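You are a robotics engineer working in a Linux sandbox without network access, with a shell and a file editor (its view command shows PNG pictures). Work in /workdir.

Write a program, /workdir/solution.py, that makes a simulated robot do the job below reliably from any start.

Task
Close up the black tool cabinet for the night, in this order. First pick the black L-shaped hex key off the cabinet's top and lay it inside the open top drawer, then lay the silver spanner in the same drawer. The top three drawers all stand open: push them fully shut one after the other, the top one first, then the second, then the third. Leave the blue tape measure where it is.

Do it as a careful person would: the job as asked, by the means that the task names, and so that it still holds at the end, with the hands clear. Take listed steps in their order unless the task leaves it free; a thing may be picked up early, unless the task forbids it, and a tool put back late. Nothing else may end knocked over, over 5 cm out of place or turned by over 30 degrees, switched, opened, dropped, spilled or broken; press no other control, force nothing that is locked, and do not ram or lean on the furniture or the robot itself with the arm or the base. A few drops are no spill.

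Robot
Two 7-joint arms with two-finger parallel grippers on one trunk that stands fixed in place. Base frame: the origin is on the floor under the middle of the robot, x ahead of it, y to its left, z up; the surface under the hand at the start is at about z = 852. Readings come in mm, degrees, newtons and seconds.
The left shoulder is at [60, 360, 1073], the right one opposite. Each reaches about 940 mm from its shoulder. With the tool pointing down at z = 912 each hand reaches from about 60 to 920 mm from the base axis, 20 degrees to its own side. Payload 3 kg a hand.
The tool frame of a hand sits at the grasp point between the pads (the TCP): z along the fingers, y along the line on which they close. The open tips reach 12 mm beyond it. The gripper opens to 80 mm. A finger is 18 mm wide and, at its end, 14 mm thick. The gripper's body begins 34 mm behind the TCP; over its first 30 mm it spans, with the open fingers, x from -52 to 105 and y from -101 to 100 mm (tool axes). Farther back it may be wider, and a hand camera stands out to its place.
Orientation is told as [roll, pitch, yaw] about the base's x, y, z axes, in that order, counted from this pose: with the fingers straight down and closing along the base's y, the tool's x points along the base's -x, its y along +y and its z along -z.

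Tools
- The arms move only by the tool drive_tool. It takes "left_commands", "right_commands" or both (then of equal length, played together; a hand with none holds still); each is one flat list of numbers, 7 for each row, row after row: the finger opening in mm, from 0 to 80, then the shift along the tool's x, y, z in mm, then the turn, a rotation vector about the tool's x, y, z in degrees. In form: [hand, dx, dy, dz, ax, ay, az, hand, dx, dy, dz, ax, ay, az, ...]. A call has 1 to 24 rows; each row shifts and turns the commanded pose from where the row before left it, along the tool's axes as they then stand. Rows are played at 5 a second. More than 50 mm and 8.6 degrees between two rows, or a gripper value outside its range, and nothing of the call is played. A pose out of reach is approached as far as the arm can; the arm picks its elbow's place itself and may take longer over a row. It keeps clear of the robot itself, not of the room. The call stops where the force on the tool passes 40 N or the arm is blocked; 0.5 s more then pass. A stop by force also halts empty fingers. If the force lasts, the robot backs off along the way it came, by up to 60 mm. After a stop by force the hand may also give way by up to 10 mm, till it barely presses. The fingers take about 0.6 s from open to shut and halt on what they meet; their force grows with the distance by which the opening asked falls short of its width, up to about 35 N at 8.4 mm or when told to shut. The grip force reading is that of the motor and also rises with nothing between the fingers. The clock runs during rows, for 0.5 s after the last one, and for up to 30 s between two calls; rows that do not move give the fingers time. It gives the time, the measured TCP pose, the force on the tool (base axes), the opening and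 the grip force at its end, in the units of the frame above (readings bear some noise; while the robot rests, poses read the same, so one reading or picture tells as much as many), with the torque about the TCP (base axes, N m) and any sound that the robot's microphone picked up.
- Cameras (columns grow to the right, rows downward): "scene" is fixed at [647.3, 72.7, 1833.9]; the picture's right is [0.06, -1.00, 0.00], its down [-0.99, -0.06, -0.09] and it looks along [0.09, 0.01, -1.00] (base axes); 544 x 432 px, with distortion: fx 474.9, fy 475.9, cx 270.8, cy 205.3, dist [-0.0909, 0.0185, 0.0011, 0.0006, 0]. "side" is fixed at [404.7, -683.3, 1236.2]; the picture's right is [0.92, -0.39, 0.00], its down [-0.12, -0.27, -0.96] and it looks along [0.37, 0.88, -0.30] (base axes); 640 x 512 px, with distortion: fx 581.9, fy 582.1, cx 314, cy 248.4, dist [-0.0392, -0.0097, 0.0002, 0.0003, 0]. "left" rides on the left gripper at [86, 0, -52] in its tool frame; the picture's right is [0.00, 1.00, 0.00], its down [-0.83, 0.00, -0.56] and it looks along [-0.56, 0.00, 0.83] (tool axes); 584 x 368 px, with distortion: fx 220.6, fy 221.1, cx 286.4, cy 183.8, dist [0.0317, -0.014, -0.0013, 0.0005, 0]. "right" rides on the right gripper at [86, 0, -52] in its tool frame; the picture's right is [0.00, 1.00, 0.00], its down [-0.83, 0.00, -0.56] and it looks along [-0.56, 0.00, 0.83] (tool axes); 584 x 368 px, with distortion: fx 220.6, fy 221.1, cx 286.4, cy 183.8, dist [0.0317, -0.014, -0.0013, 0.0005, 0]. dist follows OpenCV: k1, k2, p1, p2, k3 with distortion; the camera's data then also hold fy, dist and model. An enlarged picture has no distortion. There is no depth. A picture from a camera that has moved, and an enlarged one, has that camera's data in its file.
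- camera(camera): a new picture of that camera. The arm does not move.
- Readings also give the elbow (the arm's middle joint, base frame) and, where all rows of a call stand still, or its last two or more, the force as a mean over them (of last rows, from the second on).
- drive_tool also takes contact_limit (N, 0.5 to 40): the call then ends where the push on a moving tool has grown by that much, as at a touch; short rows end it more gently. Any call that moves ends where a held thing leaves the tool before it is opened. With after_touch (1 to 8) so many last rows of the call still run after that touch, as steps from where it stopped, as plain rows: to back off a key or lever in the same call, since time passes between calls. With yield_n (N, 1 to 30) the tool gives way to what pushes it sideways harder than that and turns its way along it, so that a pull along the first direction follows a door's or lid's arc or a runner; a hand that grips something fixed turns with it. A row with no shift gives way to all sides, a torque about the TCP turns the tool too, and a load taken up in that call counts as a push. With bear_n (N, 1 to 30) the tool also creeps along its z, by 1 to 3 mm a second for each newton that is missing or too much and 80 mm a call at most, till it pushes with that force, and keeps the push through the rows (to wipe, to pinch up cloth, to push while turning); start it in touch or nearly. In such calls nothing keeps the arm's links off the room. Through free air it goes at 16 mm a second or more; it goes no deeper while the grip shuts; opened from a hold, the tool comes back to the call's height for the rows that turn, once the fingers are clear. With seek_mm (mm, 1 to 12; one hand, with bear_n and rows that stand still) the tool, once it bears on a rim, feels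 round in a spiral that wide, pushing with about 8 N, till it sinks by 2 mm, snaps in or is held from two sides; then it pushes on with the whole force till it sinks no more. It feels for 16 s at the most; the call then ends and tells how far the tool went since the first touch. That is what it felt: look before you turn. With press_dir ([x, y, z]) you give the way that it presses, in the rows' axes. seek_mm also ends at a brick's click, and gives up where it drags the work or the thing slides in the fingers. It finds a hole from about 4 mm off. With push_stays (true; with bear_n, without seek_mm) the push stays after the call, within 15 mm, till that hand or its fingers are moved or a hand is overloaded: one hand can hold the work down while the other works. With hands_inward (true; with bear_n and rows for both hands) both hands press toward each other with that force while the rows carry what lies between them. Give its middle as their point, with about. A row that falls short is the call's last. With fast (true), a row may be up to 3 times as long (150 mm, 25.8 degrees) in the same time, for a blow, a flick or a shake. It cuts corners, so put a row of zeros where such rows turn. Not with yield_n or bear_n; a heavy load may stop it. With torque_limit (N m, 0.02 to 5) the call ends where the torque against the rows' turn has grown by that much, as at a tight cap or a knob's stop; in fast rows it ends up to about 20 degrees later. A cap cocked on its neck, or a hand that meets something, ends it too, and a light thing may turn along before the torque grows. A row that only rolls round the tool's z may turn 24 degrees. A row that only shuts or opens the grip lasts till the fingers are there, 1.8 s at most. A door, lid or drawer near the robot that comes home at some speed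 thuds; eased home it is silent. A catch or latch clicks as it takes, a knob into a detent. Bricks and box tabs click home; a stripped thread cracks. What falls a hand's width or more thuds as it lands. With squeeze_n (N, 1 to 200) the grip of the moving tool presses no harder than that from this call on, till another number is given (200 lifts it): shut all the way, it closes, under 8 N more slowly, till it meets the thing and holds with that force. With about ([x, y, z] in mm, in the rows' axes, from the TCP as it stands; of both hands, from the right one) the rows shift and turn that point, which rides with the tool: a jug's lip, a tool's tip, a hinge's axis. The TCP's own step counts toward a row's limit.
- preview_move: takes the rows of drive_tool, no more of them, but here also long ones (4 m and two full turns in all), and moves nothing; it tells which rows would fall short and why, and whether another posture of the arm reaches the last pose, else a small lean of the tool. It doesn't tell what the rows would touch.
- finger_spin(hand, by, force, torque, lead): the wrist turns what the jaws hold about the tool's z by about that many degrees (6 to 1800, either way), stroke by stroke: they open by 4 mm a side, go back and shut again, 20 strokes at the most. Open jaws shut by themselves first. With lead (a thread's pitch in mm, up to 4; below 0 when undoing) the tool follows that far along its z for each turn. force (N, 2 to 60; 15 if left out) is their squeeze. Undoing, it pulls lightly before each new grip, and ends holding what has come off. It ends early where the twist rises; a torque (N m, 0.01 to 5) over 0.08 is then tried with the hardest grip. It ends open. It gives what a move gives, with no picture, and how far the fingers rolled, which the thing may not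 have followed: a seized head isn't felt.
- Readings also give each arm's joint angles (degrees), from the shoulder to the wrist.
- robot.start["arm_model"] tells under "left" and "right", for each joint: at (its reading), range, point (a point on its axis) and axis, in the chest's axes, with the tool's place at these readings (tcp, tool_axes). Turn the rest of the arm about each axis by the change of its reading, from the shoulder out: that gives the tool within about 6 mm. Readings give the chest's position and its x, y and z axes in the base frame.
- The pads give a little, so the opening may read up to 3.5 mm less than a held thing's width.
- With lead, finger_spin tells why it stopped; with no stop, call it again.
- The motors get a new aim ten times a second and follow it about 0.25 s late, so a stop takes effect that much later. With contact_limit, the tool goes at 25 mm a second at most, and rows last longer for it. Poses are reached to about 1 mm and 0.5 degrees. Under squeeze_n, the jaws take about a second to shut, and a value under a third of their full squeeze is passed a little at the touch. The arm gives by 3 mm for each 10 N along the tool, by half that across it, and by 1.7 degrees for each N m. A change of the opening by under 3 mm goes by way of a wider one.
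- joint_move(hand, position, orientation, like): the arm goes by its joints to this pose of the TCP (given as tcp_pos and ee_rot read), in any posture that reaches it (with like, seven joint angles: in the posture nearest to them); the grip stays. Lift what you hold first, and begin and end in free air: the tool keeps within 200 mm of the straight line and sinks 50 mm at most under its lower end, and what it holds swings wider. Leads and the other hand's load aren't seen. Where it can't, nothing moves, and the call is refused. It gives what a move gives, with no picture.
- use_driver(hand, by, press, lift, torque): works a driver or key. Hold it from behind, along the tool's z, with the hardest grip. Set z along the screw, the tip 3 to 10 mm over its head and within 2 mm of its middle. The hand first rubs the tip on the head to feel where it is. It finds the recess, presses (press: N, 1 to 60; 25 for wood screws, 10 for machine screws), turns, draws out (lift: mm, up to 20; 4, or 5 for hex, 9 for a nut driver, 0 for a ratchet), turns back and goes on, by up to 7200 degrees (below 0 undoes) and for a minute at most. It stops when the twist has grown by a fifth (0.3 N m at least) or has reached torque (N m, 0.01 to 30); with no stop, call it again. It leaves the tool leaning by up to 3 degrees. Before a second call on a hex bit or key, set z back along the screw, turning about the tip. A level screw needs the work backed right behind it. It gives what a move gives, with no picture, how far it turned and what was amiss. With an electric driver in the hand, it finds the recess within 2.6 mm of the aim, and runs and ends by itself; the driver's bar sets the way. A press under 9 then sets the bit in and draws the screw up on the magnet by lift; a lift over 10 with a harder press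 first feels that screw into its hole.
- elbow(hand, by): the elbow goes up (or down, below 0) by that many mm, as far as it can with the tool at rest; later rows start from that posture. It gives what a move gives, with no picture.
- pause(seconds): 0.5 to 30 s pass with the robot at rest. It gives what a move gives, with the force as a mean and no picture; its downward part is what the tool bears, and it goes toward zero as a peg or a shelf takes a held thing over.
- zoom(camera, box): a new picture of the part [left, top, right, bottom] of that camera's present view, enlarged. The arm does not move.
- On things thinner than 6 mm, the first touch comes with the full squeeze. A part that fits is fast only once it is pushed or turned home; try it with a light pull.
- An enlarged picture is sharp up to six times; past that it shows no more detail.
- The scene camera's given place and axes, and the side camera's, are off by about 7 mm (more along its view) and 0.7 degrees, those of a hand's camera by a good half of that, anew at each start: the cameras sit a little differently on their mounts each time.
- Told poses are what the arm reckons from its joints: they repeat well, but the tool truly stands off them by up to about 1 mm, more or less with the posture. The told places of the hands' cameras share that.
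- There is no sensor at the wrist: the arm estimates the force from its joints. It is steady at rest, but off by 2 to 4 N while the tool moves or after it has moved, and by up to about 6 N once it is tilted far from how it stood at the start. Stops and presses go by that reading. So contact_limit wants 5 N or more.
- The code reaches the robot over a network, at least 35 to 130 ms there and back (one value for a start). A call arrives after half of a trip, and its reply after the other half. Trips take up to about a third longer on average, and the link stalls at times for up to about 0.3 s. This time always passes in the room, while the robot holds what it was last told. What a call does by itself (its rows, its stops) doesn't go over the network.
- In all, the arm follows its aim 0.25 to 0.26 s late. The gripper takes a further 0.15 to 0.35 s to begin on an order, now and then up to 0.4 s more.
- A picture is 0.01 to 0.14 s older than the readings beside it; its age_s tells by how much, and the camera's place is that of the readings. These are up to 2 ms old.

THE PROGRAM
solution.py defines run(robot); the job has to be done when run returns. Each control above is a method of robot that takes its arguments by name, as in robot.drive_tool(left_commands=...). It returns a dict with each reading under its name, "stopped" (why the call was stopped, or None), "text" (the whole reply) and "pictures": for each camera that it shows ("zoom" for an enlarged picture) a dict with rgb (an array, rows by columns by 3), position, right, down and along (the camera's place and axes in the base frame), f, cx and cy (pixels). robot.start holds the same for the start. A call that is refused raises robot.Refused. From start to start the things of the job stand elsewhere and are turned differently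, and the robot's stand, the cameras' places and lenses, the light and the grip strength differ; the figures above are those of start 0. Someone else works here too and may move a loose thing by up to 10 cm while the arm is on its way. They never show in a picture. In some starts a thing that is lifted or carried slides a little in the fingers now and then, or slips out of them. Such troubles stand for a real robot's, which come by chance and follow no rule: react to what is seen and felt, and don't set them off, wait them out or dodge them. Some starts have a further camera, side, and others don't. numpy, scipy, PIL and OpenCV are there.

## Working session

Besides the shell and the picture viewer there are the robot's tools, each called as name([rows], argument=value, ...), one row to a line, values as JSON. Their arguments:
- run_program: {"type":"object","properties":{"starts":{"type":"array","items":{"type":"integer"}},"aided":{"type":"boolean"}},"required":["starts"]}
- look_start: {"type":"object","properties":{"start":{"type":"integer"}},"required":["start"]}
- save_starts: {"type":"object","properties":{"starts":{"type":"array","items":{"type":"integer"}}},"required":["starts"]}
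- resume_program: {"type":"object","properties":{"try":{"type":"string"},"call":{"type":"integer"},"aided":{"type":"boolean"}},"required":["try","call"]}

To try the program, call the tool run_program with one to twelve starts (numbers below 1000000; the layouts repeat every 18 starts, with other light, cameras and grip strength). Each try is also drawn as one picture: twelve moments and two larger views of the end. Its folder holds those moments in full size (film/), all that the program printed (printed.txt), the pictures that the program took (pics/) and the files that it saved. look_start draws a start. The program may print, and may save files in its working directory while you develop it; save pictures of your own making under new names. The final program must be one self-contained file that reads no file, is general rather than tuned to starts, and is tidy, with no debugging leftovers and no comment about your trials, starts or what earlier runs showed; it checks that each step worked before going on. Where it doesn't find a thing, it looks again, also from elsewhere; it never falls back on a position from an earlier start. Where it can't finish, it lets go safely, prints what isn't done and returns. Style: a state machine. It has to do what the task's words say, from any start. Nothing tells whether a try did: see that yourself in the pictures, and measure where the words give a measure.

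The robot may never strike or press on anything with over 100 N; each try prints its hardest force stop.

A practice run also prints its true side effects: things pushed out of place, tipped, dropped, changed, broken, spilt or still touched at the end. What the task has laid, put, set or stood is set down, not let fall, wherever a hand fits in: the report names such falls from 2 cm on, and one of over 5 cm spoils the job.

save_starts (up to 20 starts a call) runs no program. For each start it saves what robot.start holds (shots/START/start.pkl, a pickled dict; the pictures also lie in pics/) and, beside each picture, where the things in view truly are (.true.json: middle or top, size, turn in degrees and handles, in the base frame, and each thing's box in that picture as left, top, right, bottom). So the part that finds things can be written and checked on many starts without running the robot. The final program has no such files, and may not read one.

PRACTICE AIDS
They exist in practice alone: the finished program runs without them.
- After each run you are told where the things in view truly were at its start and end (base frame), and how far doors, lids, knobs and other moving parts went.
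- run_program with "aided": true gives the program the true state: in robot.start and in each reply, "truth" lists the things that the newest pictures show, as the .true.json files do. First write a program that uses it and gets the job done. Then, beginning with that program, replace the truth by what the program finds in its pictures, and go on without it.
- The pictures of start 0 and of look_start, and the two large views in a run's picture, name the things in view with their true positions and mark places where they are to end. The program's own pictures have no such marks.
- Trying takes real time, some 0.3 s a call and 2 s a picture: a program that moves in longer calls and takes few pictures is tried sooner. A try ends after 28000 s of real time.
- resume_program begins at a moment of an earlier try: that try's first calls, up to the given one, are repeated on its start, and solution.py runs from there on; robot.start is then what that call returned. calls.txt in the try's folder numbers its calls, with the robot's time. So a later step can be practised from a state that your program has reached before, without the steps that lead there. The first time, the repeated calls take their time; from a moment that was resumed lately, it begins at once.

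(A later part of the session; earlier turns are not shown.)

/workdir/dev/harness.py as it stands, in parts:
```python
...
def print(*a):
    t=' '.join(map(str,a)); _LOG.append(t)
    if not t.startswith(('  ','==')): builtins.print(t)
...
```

run_program(starts=[82,83,84,85,86,87,88,89,90,91,92,93])

```text
start 82: the program ran to its end; ended at 301 s after 186 calls; force stops 0; side effects: none; picture: runs/039_start82/film.png
truly, at the start (base frame, mm): large hex key middle [855.0, 196.0, 965.0], turned -167.0 degrees; top tool cabinet drawer inside top [731.0, -50.0, 852.0], turned -90.0 degrees; spanner middle [900.0, -57.0, 964.0], turned -57.0 degrees; top tool cabinet drawer middle [641.0, -50.0, 872.0], slid to 220.0 (shut 0.0, open 375.0); second tool cabinet drawer middle [761.0, -50.0, 779.0], slid to 100.0 (shut 0.0, open 375.0); third tool cabinet drawer middle [761.0, -50.0, 685.0], slid to 100.0 (shut 0.0, open 375.0)
truly, at the end (base frame, mm): large hex key middle [877.0, 87.0, 857.0], turned 168.0 degrees; spanner middle [867.0, -138.0, 856.0], turned -41.0 degrees; top tool cabinet drawer middle [861.0, -50.0, 872.0], slid to -0.0 (shut 0.0, open 375.0); second tool cabinet drawer middle [861.0, -50.0, 779.0], slid to -0.0 (shut 0.0, open 375.0); third tool cabinet drawer middle [861.0, -50.0, 685.0], slid to -0.0 (shut 0.0, open 375.0)
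truly, parts that move: top tool cabinet drawer slides from 0 (shut) to 375 (open) mm: 220 at the start, -0 to 220 on the way, -0 at the end; second tool cabinet drawer slides from 0 (shut) to 375 (open) mm: 100 at the start, -0 to 100 on the way, -0 at the end; third tool cabinet drawer slides from 0 (shut) to 375 (open) mm: 100 at the start, -0 to 100 on the way, -0 at the end; fourth tool cabinet drawer slides from 0 (shut) to 375 (open) mm: 0 at the start, 0 to 0 on the way, 0 at the end; fifth tool cabinet drawer slides from 0 (shut) to 375 (open) mm: 0 at the start, 0 to 0 on the way, 0 at the end
The hex key and the spanner are laid in the top drawer, and the three drawers are shut.

start 83: the program ran to its end; ended at 252 s after 149 calls; force stops 0; side effects: none; picture: runs/039_start83/film.png
truly, at the start (base frame, mm): large hex key middle [799.0, 174.0, 965.0], turned 118.0 degrees; top tool cabinet drawer inside top [681.0, 0.0, 852.0], turned -90.0 degrees; spanner middle [816.0, 16.0, 964.0], turned -94.0 degrees; top tool cabinet drawer middle [591.0, 0.0, 872.0], slid to 220.0 (shut 0.0, open 375.0); tape measure middle [965.0, 50.0, 993.0], turned 180.0 degrees
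truly, at the end (base frame, mm): large hex key middle [827.0, 141.0, 857.0], turned 162.0 degrees; spanner middle [795.0, 1.0, 856.0], turned -137.0 degrees; top tool cabinet drawer middle [811.0, 0.0, 872.0], slid to -0.0 (shut 0.0, open 375.0); second tool cabinet drawer middle [811.0, 0.0, 779.0], slid to -0.0 (shut 0.0, open 375.0); third tool cabinet drawer middle [811.0, 0.0, 685.0], slid to -0.0 (shut 0.0, open 375.0)
truly, parts that move: top tool cabinet drawer slides from 0 (shut) to 375 (open) mm: 220 at the start, -0 to 220 on the way, -0 at the end; second tool cabinet drawer slides from 0 (shut) to 375 (open) mm: 100 at the start, -0 to 100 on the way, -0 at the end; third tool cabinet drawer slides from 0 (shut) to 375 (open) mm: 100 at the start, -0 to 100 on the way, -0 at the end
The hex key and the spanner are laid in the top drawer, and the three drawers are shut.

start 84: the program ran to its end; ended at 238 s after 143 calls; force stops 0; side effects: none; picture: runs/039_start84/film.png
truly, at the start (base frame, mm): large hex key middle [801.0, 18.0, 965.0], turned 43.0 degrees; top tool cabinet drawer inside top [681.0, -100.0, 852.0], turned -90.0 degrees; spanner middle [824.0, -287.0, 964.0], turned 78.0 degrees; top tool cabinet drawer middle [591.0, -100.0, 872.0], slid to 220.0 (shut 0.0, open 375.0); second tool cabinet drawer middle [711.0, -100.0, 779.0], slid to 100.0 (shut 0.0, open 375.0)
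truly, at the end (base frame, mm): large hex key middle [820.0, 8.0, 857.0], turned 42.0 degrees; spanner middle [803.0, -261.0, 856.0], turned 43.0 degrees; top tool cabinet drawer middle [811.0, -100.0, 872.0], slid to -0.0 (shut 0.0, open 375.0); second tool cabinet drawer middle [811.0, -100.0, 779.0], slid to -0.0 (shut 0.0, open 375.0); third tool cabinet drawer middle [811.0, -100.0, 685.0], slid to -0.0 (shut 0.0, open 375.0)
truly, parts that move: top tool cabinet drawer slides from 0 (shut) to 375 (open) mm: 220 at the start, -0 to 220 on the way, -0 at the end; second tool cabinet drawer slides from 0 (shut) to 375 (open) mm: 100 at the start, -0 to 100 on the way, -0 at the end; fifth tool cabinet drawer slides from 0 (shut) to 375 (open) mm: 0 at the start, 0 to 0 on the way, 0 at the end; third tool cabinet drawer slides from 0 (shut) to 375 (open) mm: 100 at the start, -0 to 100 on the way, -0 at the end
The hex key and the spanner are laid in the top drawer, and the three drawers are shut.

start 85: the program ran to its end; ended at 268 s after 160 calls; force stops 0; side effects: none; picture: runs/039_start85/film.png
truly, at the start (base frame, mm): large hex key middle [953.0, 199.0, 965.0], turned 18.0 degrees; top tool cabinet drawer inside top [681.0, 50.0, 852.0], turned -90.0 degrees; spanner middle [789.0, -111.0, 964.0], turned -168.0 degrees; top tool cabinet drawer middle [591.0, 50.0, 872.0], slid to 220.0 (shut 0.0, open 375.0); second tool cabinet drawer middle [711.0, 50.0, 779.0], slid to 100.0 (shut 0.0, open 375.0); third tool cabinet drawer middle [711.0, 50.0, 685.0], slid to 100.0 (shut 0.0, open 375.0)
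truly, at the end (base frame, mm): large hex key middle [784.0, 150.0, 857.0], turned 12.0 degrees; spanner middle [801.0, -111.0, 856.0], turned -138.0 degrees; top tool cabinet drawer middle [811.0, 50.0, 872.0], slid to -0.0 (shut 0.0, open 375.0); second tool cabinet drawer middle [811.0, 50.0, 779.0], slid to -0.0 (shut 0.0, open 375.0); third tool cabinet drawer middle [811.0, 50.0, 685.0], slid to -0.0 (shut 0.0, open 375.0)
truly, parts that move: top tool cabinet drawer slides from 0 (shut) to 375 (open) mm: 220 at the start, -0 to 220 on the way, -0 at the end; second tool cabinet drawer slides from 0 (shut) to 375 (open) mm: 100 at the start, -0 to 100 on the way, -0 at the end; third tool cabinet drawer slides from 0 (shut) to 375 (open) mm: 100 at the start, -0 to 100 on the way, -0 at the end; fifth tool cabinet drawer slides from 0 (shut) to 375 (open) mm: 0 at the start, 0 to 0 on the way, 0 at the end
The hex key and the spanner are laid in the top drawer, and the three drawers are shut.

start 86: the program ran to its end; ended at 242 s after 144 calls; force stops 0; side effects: none; picture: runs/039_start86/film.png
truly, at the start (base frame, mm): large hex key middle [845.0, 263.0, 965.0], turned 40.0 degrees; top tool cabinet drawer inside top [681.0, 0.0, 852.0], turned -90.0 degrees; spanner middle [889.0, -81.0, 964.0], turned 9.0 degrees; top tool cabinet drawer middle [591.0, 0.0, 872.0], slid to 220.0 (shut 0.0, open 375.0); second tool cabinet drawer middle [711.0, 0.0, 779.0], slid to 100.0 (shut 0.0, open 375.0); third tool cabinet drawer middle [711.0, 0.0, 685.0], slid to 100.0 (shut 0.0, open 375.0)
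truly, at the end (base frame, mm): large hex key middle [848.0, 207.0, 857.0], turned 78.0 degrees; top tool cabinet drawer inside top [901.0, 0.0, 852.0], turned -90.0 degrees; spanner middle [801.0, -39.0, 856.0], turned 18.0 degrees; top tool cabinet drawer middle [811.0, 0.0, 872.0], slid to -0.0 (shut 0.0, open 375.0); second tool cabinet drawer middle [811.0, 0.0, 779.0], slid to -0.0 (shut 0.0, open 375.0); third tool cabinet drawer middle [811.0, 0.0, 685.0], slid to 0.0 (shut 0.0, open 375.0)
truly, parts that move: top tool cabinet drawer slides from 0 (shut) to 375 (open) mm: 220 at the start, -0 to 220 on the way, -0 at the end; second tool cabinet drawer slides from 0 (shut) to 375 (open) mm: 100 at the start, -0 to 100 on the way, -0 at the end; third tool cabinet drawer slides from 0 (shut) to 375 (open) mm: 100 at the start, -0 to 100 on the way, 0 at the end; fourth tool cabinet drawer slides from 0 (shut) to 375 (open) mm: 0 at the start, 0 to 0 on the way, 0 at the end; fifth tool cabinet drawer slides from 0 (shut) to 375 (open) mm: 0 at the start, 0 to 0 on the way, 0 at the end
The hex key and the spanner are laid in the top drawer, and the three drawers are shut.

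start 87: the program ran to its end; ended at 228 s after 142 calls; force stops 0; side effects: none; picture: runs/039_start87/film.png
truly, at the start (base frame, mm): large hex key middle [792.0, 3.0, 965.0], turned 45.0 degrees; top tool cabinet drawer inside top [731.0, -150.0, 852.0], turned -90.0 degrees; spanner middle [807.0, -385.0, 964.0], turned -96.0 degrees; top tool cabinet drawer middle [641.0, -150.0, 872.0], slid to 220.0 (shut 0.0, open 375.0); second tool cabinet drawer middle [761.0, -150.0, 779.0], slid to 100.0 (shut 0.0, open 375.0)
truly, at the end (base frame, mm): large hex key middle [883.0, -6.0, 857.0], turned 30.0 degrees; spanner middle [851.0, -352.0, 856.0], turned -138.0 degrees; top tool cabinet drawer middle [861.0, -150.0, 872.0], slid to -0.0 (shut 0.0, open 375.0); second tool cabinet drawer middle [861.0, -150.0, 779.0], slid to -0.0 (shut 0.0, open 375.0); third tool cabinet drawer middle [861.0, -150.0, 685.0], slid to -0.0 (shut 0.0, open 375.0)
truly, parts that move: top tool cabinet drawer slides from 0 (shut) to 375 (open) mm: 220 at the start, -0 to 220 on the way, -0 at the end; second tool cabinet drawer slides from 0 (shut) to 375 (open) mm: 100 at the start, -0 to 100 on the way, -0 at the end; third tool cabinet drawer slides from 0 (shut) to 375 (open) mm: 100 at the start, -0 to 100 on the way, -0 at the end
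The hex key and the spanner are laid in the top drawer, and the three drawers are shut.

start 88: the program ran to its end; ended at 286 s after 169 calls; force stops 0; side effects: none; picture: runs/039_start88/film.png
truly, at the start (base frame, mm): large hex key middle [882.0, 83.0, 965.0], turned -111.0 degrees; top tool cabinet drawer inside top [731.0, 0.0, 852.0], turned -90.0 degrees; spanner middle [908.0, -146.0, 964.0], turned 105.0 degrees; top tool cabinet drawer middle [641.0, 0.0, 872.0], slid to 220.0 (shut 0.0, open 375.0); second tool cabinet drawer middle [761.0, 0.0, 779.0], slid to 100.0 (shut 0.0, open 375.0); third tool cabinet drawer middle [761.0, 0.0, 685.0], slid to 100.0 (shut 0.0, open 375.0); tape measure middle [980.0, 152.0, 993.0], turned 180.0 degrees
truly, at the end (base frame, mm): large hex key middle [846.0, 75.0, 857.0], turned -102.0 degrees; spanner middle [850.0, -117.0, 856.0], turned 138.0 degrees; top tool cabinet drawer middle [861.0, 0.0, 872.0], slid to -0.0 (shut 0.0, open 375.0); second tool cabinet drawer middle [861.0, 0.0, 779.0], slid to -0.0 (shut 0.0, open 375.0); third tool cabinet drawer middle [861.0, 0.0, 685.0], slid to -0.0 (shut 0.0, open 375.0)
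truly, parts that move: top tool cabinet drawer slides from 0 (shut) to 375 (open) mm: 220 at the start, -0 to 220 on the way, -0 at the end; second tool cabinet drawer slides from 0 (shut) to 375 (open) mm: 100 at the start, -0 to 100 on the way, -0 at the end; third tool cabinet drawer slides from 0 (shut) to 375 (open) mm: 100 at the start, -0 to 100 on the way, -0 at the end; fifth tool cabinet drawer slides from 0 (shut) to 375 (open) mm: 0 at the start, 0 to 0 on the way, 0 at the end
The hex key and the spanner are laid in the top drawer, and the three drawers are shut.

start 89: the program ran to its end; ended at 261 s after 158 calls; force stops 0; side effects: none; picture: runs/039_start89/film.png
truly, at the start (base frame, mm): large hex key middle [808.0, -348.0, 965.0], turned 24.0 degrees; top tool cabinet drawer inside top [623.0, -340.0, 852.0], turned -135.0 degrees; spanner middle [696.0, -588.0, 964.0], turned -56.0 degrees; top tool cabinet drawer middle [559.0, -277.0, 872.0], slid to 220.0 (shut 0.0, open 375.0); second tool cabinet drawer middle [644.0, -361.0, 779.0], slid to 100.0 (shut 0.0, open 375.0); third tool cabinet drawer middle [644.0, -361.0, 685.0], slid to 100.0 (shut 0.0, open 375.0); tape measure middle [791.0, -525.0, 993.0], turned 135.0 degrees
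truly, at the end (base frame, mm): large hex key middle [822.0, -347.0, 857.0], turned -27.0 degrees; spanner middle [735.0, -404.0, 856.0], turned -14.0 degrees; top tool cabinet drawer middle [715.0, -432.0, 872.0], slid to -0.0 (shut 0.0, open 375.0); second tool cabinet drawer middle [715.0, -432.0, 779.0], slid to 0.0 (shut 0.0, open 375.0); third tool cabinet drawer middle [715.0, -432.0, 685.0], slid to -0.0 (shut 0.0, open 375.0)
truly, parts that move: top tool cabinet drawer slides from 0 (shut) to 375 (open) mm: 220 at the start, -0 to 220 on the way, -0 at the end; second tool cabinet drawer slides from 0 (shut) to 375 (open) mm: 100 at the start, -0 to 100 on the way, 0 at the end; third tool cabinet drawer slides from 0 (shut) to 375 (open) mm: 100 at the start, -0 to 100 on the way, -0 at the end
The hex key and the spanner are laid in the top drawer, and the three drawers are shut.

start 90: the program ran to its end; ended at 320 s after 185 calls; force stops 0; side effects: none; picture: runs/039_start90/film.png
truly, at the start (base frame, mm): large hex key middle [691.0, 276.0, 965.0], turned -129.0 degrees; top tool cabinet drawer inside top [764.0, 57.0, 852.0], turned -45.0 degrees; spanner middle [897.0, 154.0, 964.0], turned 87.0 degrees; top tool cabinet drawer middle [701.0, -6.0, 872.0], slid to 220.0 (shut 0.0, open 375.0); second tool cabinet drawer middle [786.0, 79.0, 779.0], slid to 100.0 (shut 0.0, open 375.0); third tool cabinet drawer middle [786.0, 79.0, 685.0], slid to 100.0 (shut 0.0, open 375.0); tape measure middle [803.0, 371.0, 993.0], turned -135.0 degrees
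truly, at the end (base frame, mm): large hex key middle [763.0, 254.0, 857.0], turned -123.0 degrees; spanner middle [881.0, 106.0, 856.0], turned 70.0 degrees; top tool cabinet drawer middle [856.0, 150.0, 872.0], slid to -0.0 (shut 0.0, open 375.0); second tool cabinet drawer middle [856.0, 150.0, 779.0], slid to -0.0 (shut 0.0, open 375.0); third tool cabinet drawer middle [856.0, 150.0, 685.0], slid to -0.0 (shut 0.0, open 375.0); lid middle [286.0, 753.0, 1186.0], turned -45.0 degrees; hand cleaner tub middle [286.0, 753.0, 1142.0], turned -45.0 degrees
truly, parts that move: top tool cabinet drawer slides from 0 (shut) to 375 (open) mm: 220 at the start, -0 to 220 on the way, -0 at the end; second tool cabinet drawer slides from 0 (shut) to 375 (open) mm: 100 at the start, -0 to 100 on the way, -0 at the end; third tool cabinet drawer slides from 0 (shut) to 375 (open) mm: 100 at the start, -0 to 100 on the way, -0 at the end; fourth tool cabinet drawer slides from 0 (shut) to 375 (open) mm: 0 at the start, 0 to 0 on the way, 0 at the end; fifth tool cabinet drawer slides from 0 (shut) to 375 (open) mm: 0 at the start, 0 to 0 on the way, 0 at the end
The hex key and the spanner are laid in the top drawer, and the three drawers are shut.

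start 91: the program ran to its end; ended at 252 s after 157 calls; force stops 0; side effects: none; picture: runs/039_start91/film.png
truly, at the start (base frame, mm): large hex key middle [855.0, 169.0, 965.0], turned -53.0 degrees; top tool cabinet drawer inside top [731.0, 50.0, 852.0], turned -90.0 degrees; spanner middle [812.0, -130.0, 964.0], turned 68.0 degrees; top tool cabinet drawer middle [641.0, 50.0, 872.0], slid to 220.0 (shut 0.0, open 375.0); second tool cabinet drawer middle [761.0, 50.0, 779.0], slid to 100.0 (shut 0.0, open 375.0); third tool cabinet drawer middle [761.0, 50.0, 685.0], slid to 100.0 (shut 0.0, open 375.0)
truly, at the end (base frame, mm): large hex key middle [894.0, 178.0, 857.0], turned -30.0 degrees; spanner middle [857.0, -111.0, 856.0], turned 42.0 degrees; top tool cabinet drawer middle [861.0, 50.0, 872.0], slid to -0.0 (shut 0.0, open 375.0); second tool cabinet drawer middle [861.0, 50.0, 779.0], slid to -0.0 (shut 0.0, open 375.0); third tool cabinet drawer middle [861.0, 50.0, 685.0], slid to -0.0 (shut 0.0, open 375.0)
truly, parts that move: top tool cabinet drawer slides from 0 (shut) to 375 (open) mm: 220 at the start, -0 to 220 on the way, -0 at the end; second tool cabinet drawer slides from 0 (shut) to 375 (open) mm: 100 at the start, -0 to 100 on the way, -0 at the end; third tool cabinet drawer slides from 0 (shut) to 375 (open) mm: 100 at the start, -0 to 100 on the way, -0 at the end
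The hex key and the spanner are laid in the top drawer, and the three drawers are shut.

start 92: the program ran to its end; ended at 293 s after 173 calls; force stops 0; side effects: none; picture: runs/039_start92/film.png
truly, at the start (base frame, mm): large hex key middle [743.0, 147.0, 965.0], turned -59.0 degrees; top tool cabinet drawer inside top [681.0, -100.0, 852.0], turned -90.0 degrees; spanner middle [916.0, -33.0, 964.0], turned 9.0 degrees; top tool cabinet drawer middle [591.0, -100.0, 872.0], slid to 220.0 (shut 0.0, open 375.0); second tool cabinet drawer middle [711.0, -100.0, 779.0], slid to 100.0 (shut 0.0, open 375.0); third tool cabinet drawer middle [711.0, -100.0, 685.0], slid to 100.0 (shut 0.0, open 375.0)
truly, at the end (base frame, mm): large hex key middle [824.0, 84.0, 857.0], turned -12.0 degrees; spanner middle [803.0, -101.0, 856.0], turned 43.0 degrees; top tool cabinet drawer middle [811.0, -100.0, 872.0], slid to -0.0 (shut 0.0, open 375.0); second tool cabinet drawer middle [811.0, -100.0, 779.0], slid to -0.0 (shut 0.0, open 375.0); third tool cabinet drawer middle [811.0, -100.0, 685.0], slid to -0.0 (shut 0.0, open 375.0)
truly, parts that move: top tool cabinet drawer slides from 0 (shut) to 375 (open) mm: 220 at the start, -0 to 220 on the way, -0 at the end; second tool cabinet drawer slides from 0 (shut) to 375 (open) mm: 100 at the start, -0 to 100 on the way, -0 at the end; third tool cabinet drawer slides from 0 (shut) to 375 (open) mm: 100 at the start, -0 to 100 on the way, -0 at the end
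The hex key and the spanner are laid in the top drawer, and the three drawers are shut.

start 93: the program ran to its end; ended at 340 s after 205 calls; force stops 0; side effects: none; picture: runs/039_start93/film.png
truly, at the start (base frame, mm): large hex key middle [918.0, 264.0, 965.0], turned 133.0 degrees; top tool cabinet drawer inside top [781.0, 0.0, 852.0], turned -90.0 degrees; spanner middle [857.0, -38.0, 964.0], turned 112.0 degrees; top tool cabinet drawer middle [691.0, 0.0, 872.0], slid to 220.0 (shut 0.0, open 375.0); second tool cabinet drawer middle [811.0, 0.0, 779.0], slid to 100.0 (shut 0.0, open 375.0); third tool cabinet drawer middle [811.0, 0.0, 685.0], slid to 100.0 (shut 0.0, open 375.0)
truly, at the end (base frame, mm): large hex key middle [933.0, 145.0, 857.0], turned 156.0 degrees; spanner middle [900.0, -197.0, 856.0], turned 139.0 degrees; top tool cabinet drawer middle [911.0, 0.0, 872.0], slid to -0.0 (shut 0.0, open 375.0); second tool cabinet drawer middle [911.0, 0.0, 779.0], slid to -0.0 (shut 0.0, open 375.0); third tool cabinet drawer middle [911.0, 0.0, 685.0], slid to -0.0 (shut 0.0, open 375.0)
truly, parts that move: top tool cabinet drawer slides from 0 (shut) to 375 (open) mm: 220 at the start, -0 to 220 on the way, -0 at the end; second tool cabinet drawer slides from 0 (shut) to 375 (open) mm: 100 at the start, -0 to 100 on the way, -0 at the end; third tool cabinet drawer slides from 0 (shut) to 375 (open) mm: 100 at the start, -0 to 100 on the way, -0 at the end; fourth tool cabinet drawer slides from 0 (shut) to 375 (open) mm: 0 at the start, 0 to 0 on the way, 0 at the end; fifth tool cabinet drawer slides from 0 (shut) to 375 (open) mm: 0 at the start, 0 to 0 on the way, 0 at the end
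The hex key and the spanner are laid in the top drawer, and the three drawers are shut.
```

```bash
cd /workdir; cmp dev/sol.py solution.py && cmp solution.py runs/039_start93/solution.py && echo same; grep -nE "open\(|pickle|truth|/workdir|start [0-9]|trial" solution.py; grep -n "print(" solution.py; python3 - <<'EOF'
m=dict(joint_move='j',pause='_',camera='C',zoom='Z',preview_move='P',drive_tool='d')
import re
for s in range(82,94):
    t=''.join(m[l.split()[-1]] for l in open(f'/workdir/runs/039_start{s}/calls.txt') if l.strip())
    print(s,re.sub('j+','j',t))
for d in('037_start13','037_start7','036_start76'):
    t=''.join(m[l.split()[-1]] for l in open(f'/workdir/runs/{d}/calls.txt') if l.strip())
    print(d,re.sub('j+','j',t))
EOF
```

```text
same
1508:                print(f"Step {state.name} broke off: {trouble!r}")
1513:            print("Not done: " + "; ".join(left) + ".", *self.mishaps)
1515:            print("The three drawers are shut, but not all is done.", *self.mishaps)
1517:            print("The hex key and the spanner are laid in the top drawer, and the three drawers are shut.")
82 j_j_Cj_Cj_Zj_CPdd_Cdd_Cj_CPdd_Cdd_d_dj_ddd_dddd_Cj_j_CPdd_dd_dd_dd_Cj_CPdd_Cdd_d_dj_ddd_dddd_Cdj_Pdd_d_Cj_Pdd_d_Cj_Pdd_d_j_C
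83 j_j_Cj_Cj_Zj_CPdd_Cdd_d_dj_ddd_dddd_Cj_CPdd_dd_dd_dd_Cj_CPdd_Cdd_d_dj_ddd_dddd_Cdj_Pdd_d_Cj_Pdd_d_Cj_Pdd_d_j_C
84 j_j_Cj_Cj_Zj_CPdd_Cdd_d_dj_ddd_dddd_Cj_CPdd_Cdd_d_dj_ddd_dddd_Cj_dj_Pdd_d_Cj_Pdd_d_Cj_Pdd_d_j_C
85 j_j_Cj_Cj_Zj_CPdd_dd_dd_dd_Cj_CPdd_Cdd_d_dj_ddd_dddd_Cj_j_CPdd_Cdd_d_dj_ddd_dddd_Cdj_Pdd_d_Cj_Pdd_d_Cj_Pdd_d_j_C
86 j_j_Cj_Cj_Zj_CPdd_Cdd_d_dj_ddd_dddd_Cj_j_CPdd_Cdd_d_dj_ddd_dddd_Cdj_Pdd_d_Cj_Pdd_d_Cj_Pdd_d_j_C
87 j_j_Cj_Cj_Zj_CPdd_Cdd_d_dj_ddd_dddd_Cj_CPdd_Cdd_d_dj_ddd_dddd_Cj_dj_Pdd_d_Cj_Pdd_d_Cj_Pdd_d_j_C
88 j_j_Cj_Cj_Zj_CPdd_Cdd_d_dj_ddd_dddd_Cj_j_CPdd_dd_dd_dd_Cj_CPdd_Cdd_d_dj_ddd_dddd_Cdj_Pdd_d_Cj_Pdd_d_Cj_Pdd_d_j_C
89 j_j_Cj_Cj_Zj_CPdd_Cdd_d_dj_ddd_dddd_Cj_CPdd_dd_dd_dd_Cj_CPdd_Cdd_d_dj_ddd_dddd_Cj_dj_Pdd_d_Cj_Pdd_d_Cj_Pdd_d_j_C
90 j_j_Cj_Cj_Zj_CPdd_Cdd_d_dj_ddd_dddd_Cj_CPdd_dd_dd_dd_Cj_CPdd_Cdd_d_djddd_Cj_ZZj_CPdd_Cdd_d_dj_dd_dddd_Cdj_Pdd_d_Cj_Pdd_d_Cj_dj_Pdd_d_j_C
91 j_j_Cj_Cj_Zj_CPdd_Cdd_d_dj_ddd_dddd_Cj_j_CPdd_Cdd_d_dddd_Cj_CPdd_Cdd_d_dj_ddd_dddd_Cdj_Pdd_d_Cj_Pdd_d_Cj_Pdd_d_j_C
92 j_j_Cj_Cj_Zj_CPdd_Cdd_d_dj_ddd_dddd_Cj_j_CPdd_dd_dd_dd_Cj_CPdd_Cdd_d_dj_ddd_dddd_Cj_dj_Pdd_d_Cj_Pdd_d_Cj_Pdd_d_j_C
93 j_j_Cj_Cj_Zj_CPdd_dd_dd_Cj_CPdd_Cdd_d_dj_ddd_dddd_Cj_j_CPdd_dd_ddd_dd_Cj_CPdd_Cdd_d_djddd_Cj_CPdd_Cdd_d_dj_dd_dddd_Cdj_Pdd_d_Cj_Pdd_d_Cj_Pdd_d_j_C
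037_start13 j_j_Cj_Cj_Zj_CPdd_dd_ddd_dd_Cj_CPdd_Cdd_d_dj_ddd_dddd_Cj_j_CPdd_Cdd_d_djddd_Cj_CPdd_Cdd_d_dj_ddd_dddd_Cdj_Pdd_d_Cj_Pdd_d_Cj_Pdd_d_j_C
037_start7 j_j_Cj_Cj_Zj_CPdd_Cdd_d_dddd_Cj_CPdd_Cdd_d_dddd_Cj_CPdd_dd_dd_dd_Cj_CPdd_Cdd_d_dj_ddd_dddd_Cj_CPdd_Cdd_d_dj_ddd_dddd_Cj_dj_Pddd_d_Cj_Pddd_d_Cj_Pddd_d_j_C
036_start76 j_j_Cj_Cj_Zj_CPdd_Cdd_d_dj_ddd_dddd_Cj_j_CPdd_dd_dd_dd_Cj_CPdd_Cdd_d_dj_ddd_dddd_Cdj_Pdd_d_Cj_Pdd_d_Cj_Pdd_d_j_C
```

View /workdir/runs/039_start93/film.png

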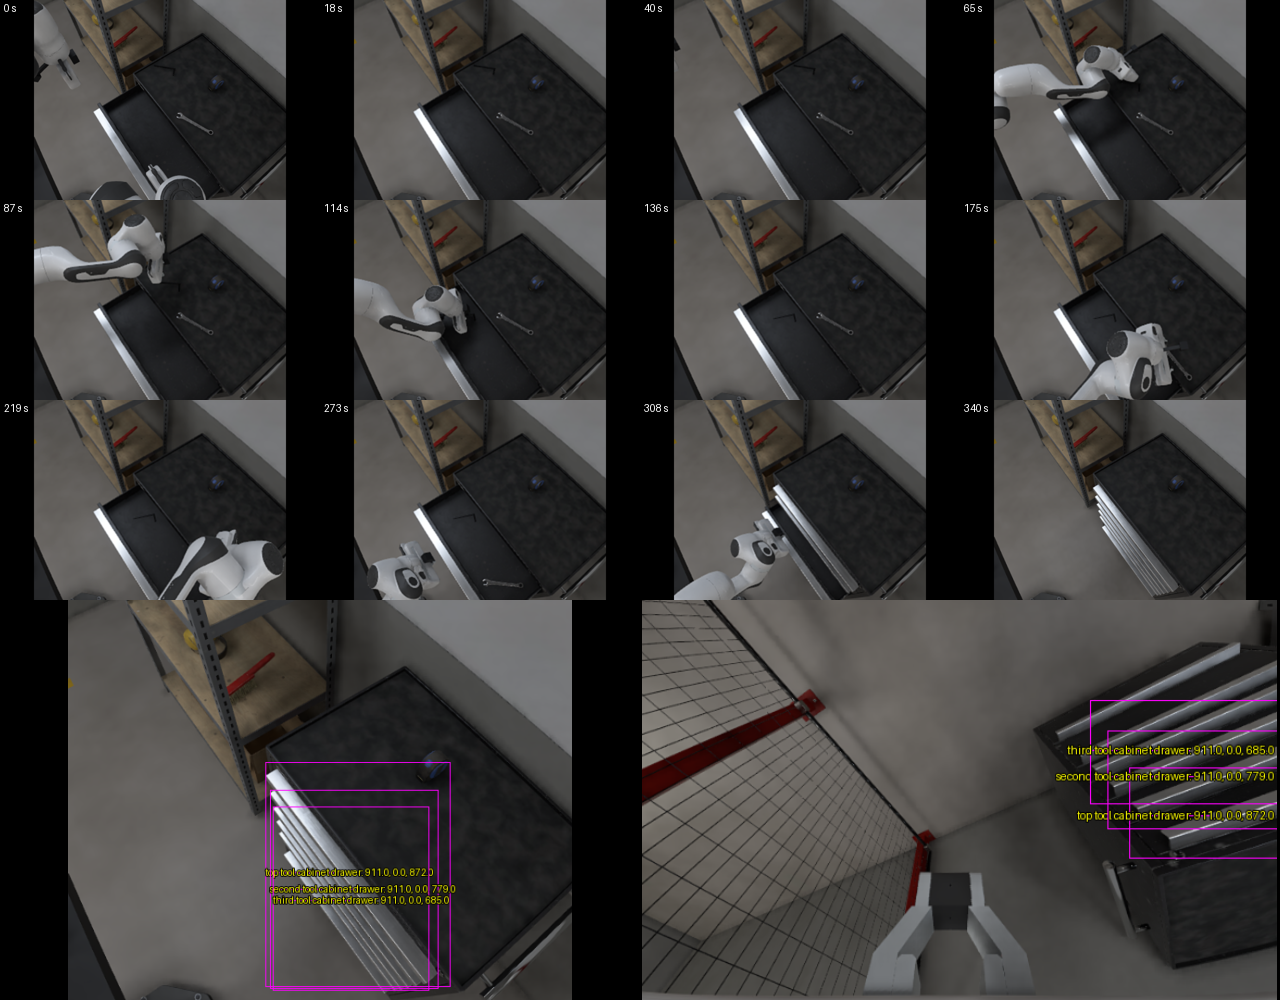

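View /workdir/runs/039_start90/film.png

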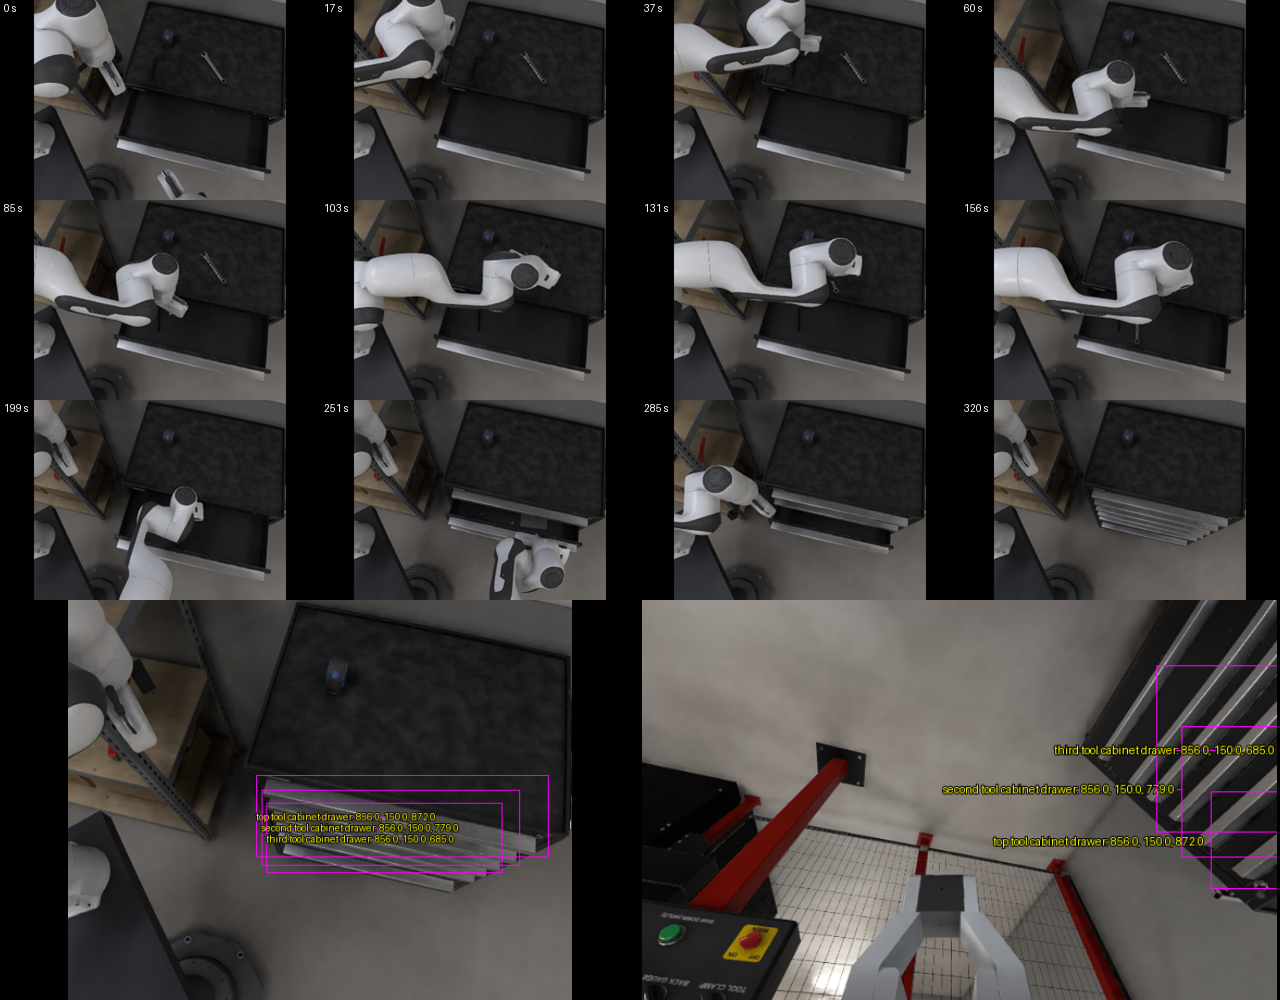

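```bash
cd /workdir; python3 - <<'EOF'
import glob,cv2,numpy as np
rows=[]
for s in(90,91,93):
    f=[x for x in sorted(glob.glob(f'runs/039_start{s}/pics/*.png')) if x.endswith(('left.png','right.png')) and '/000_' not in x][-4:]
    ims=[]
    for x in f:
        im=(255*(cv2.resize(cv2.imread(x),(438,276))/255.)**.65).astype(np.uint8); cv2.putText(im,f'{s} {x.split("/")[-1]}',(4,16),0,.5,(0,255,255),1); ims.append(im)
    rows.append(np.hstack(ims))
cv2.imwrite('dev/slips.png',np.vstack(rows))
EOF
```

```text
(no output)
```

View /workdir/dev/slips.png

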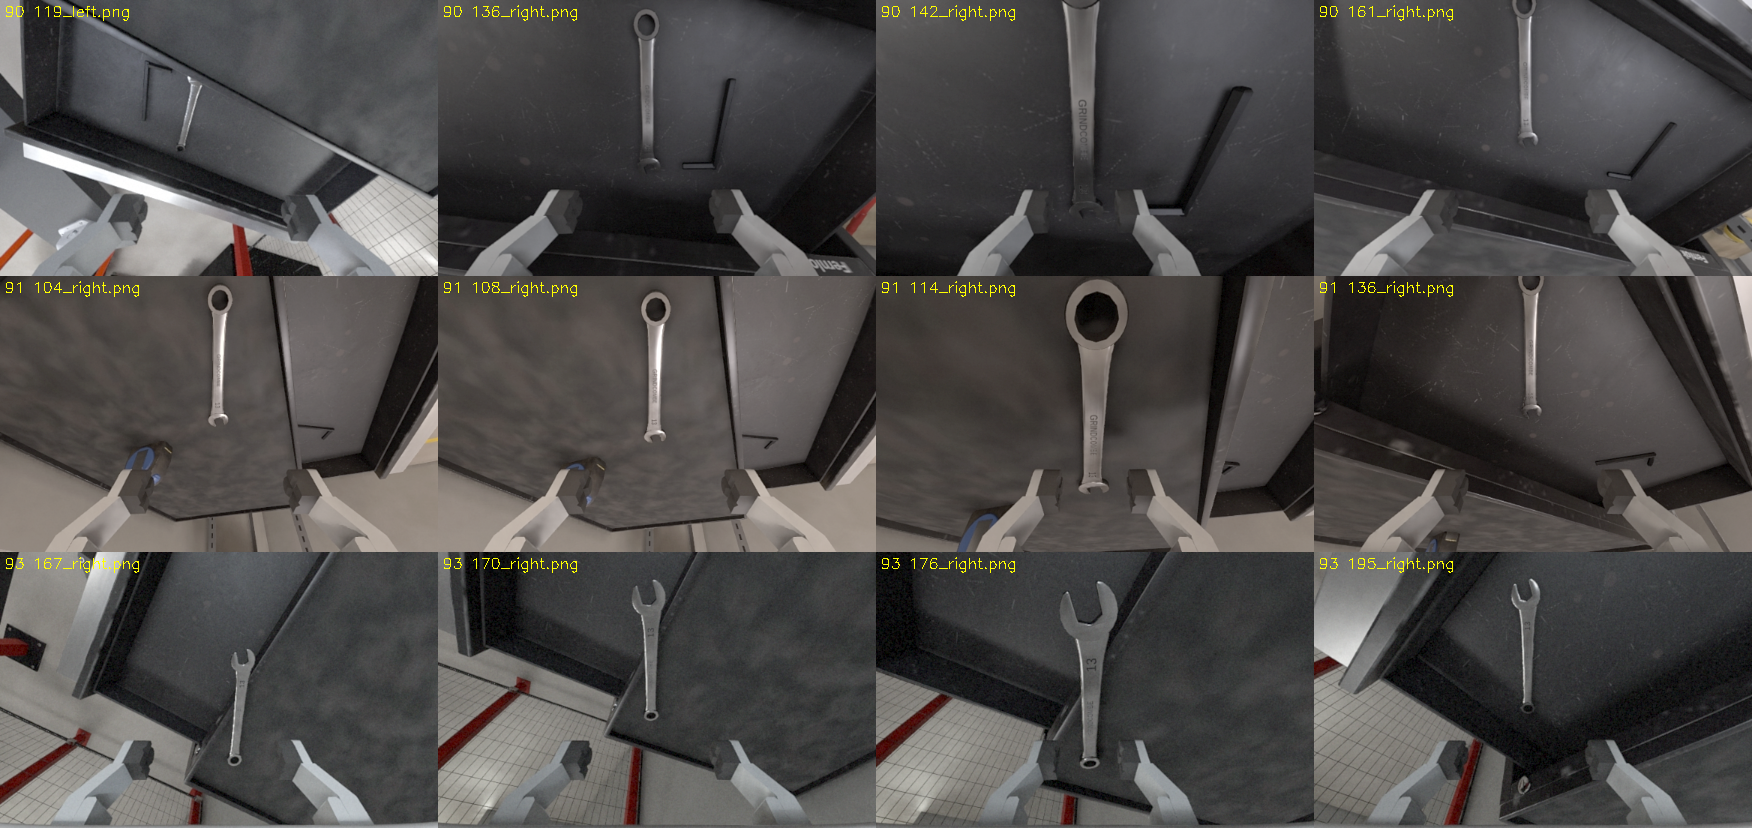

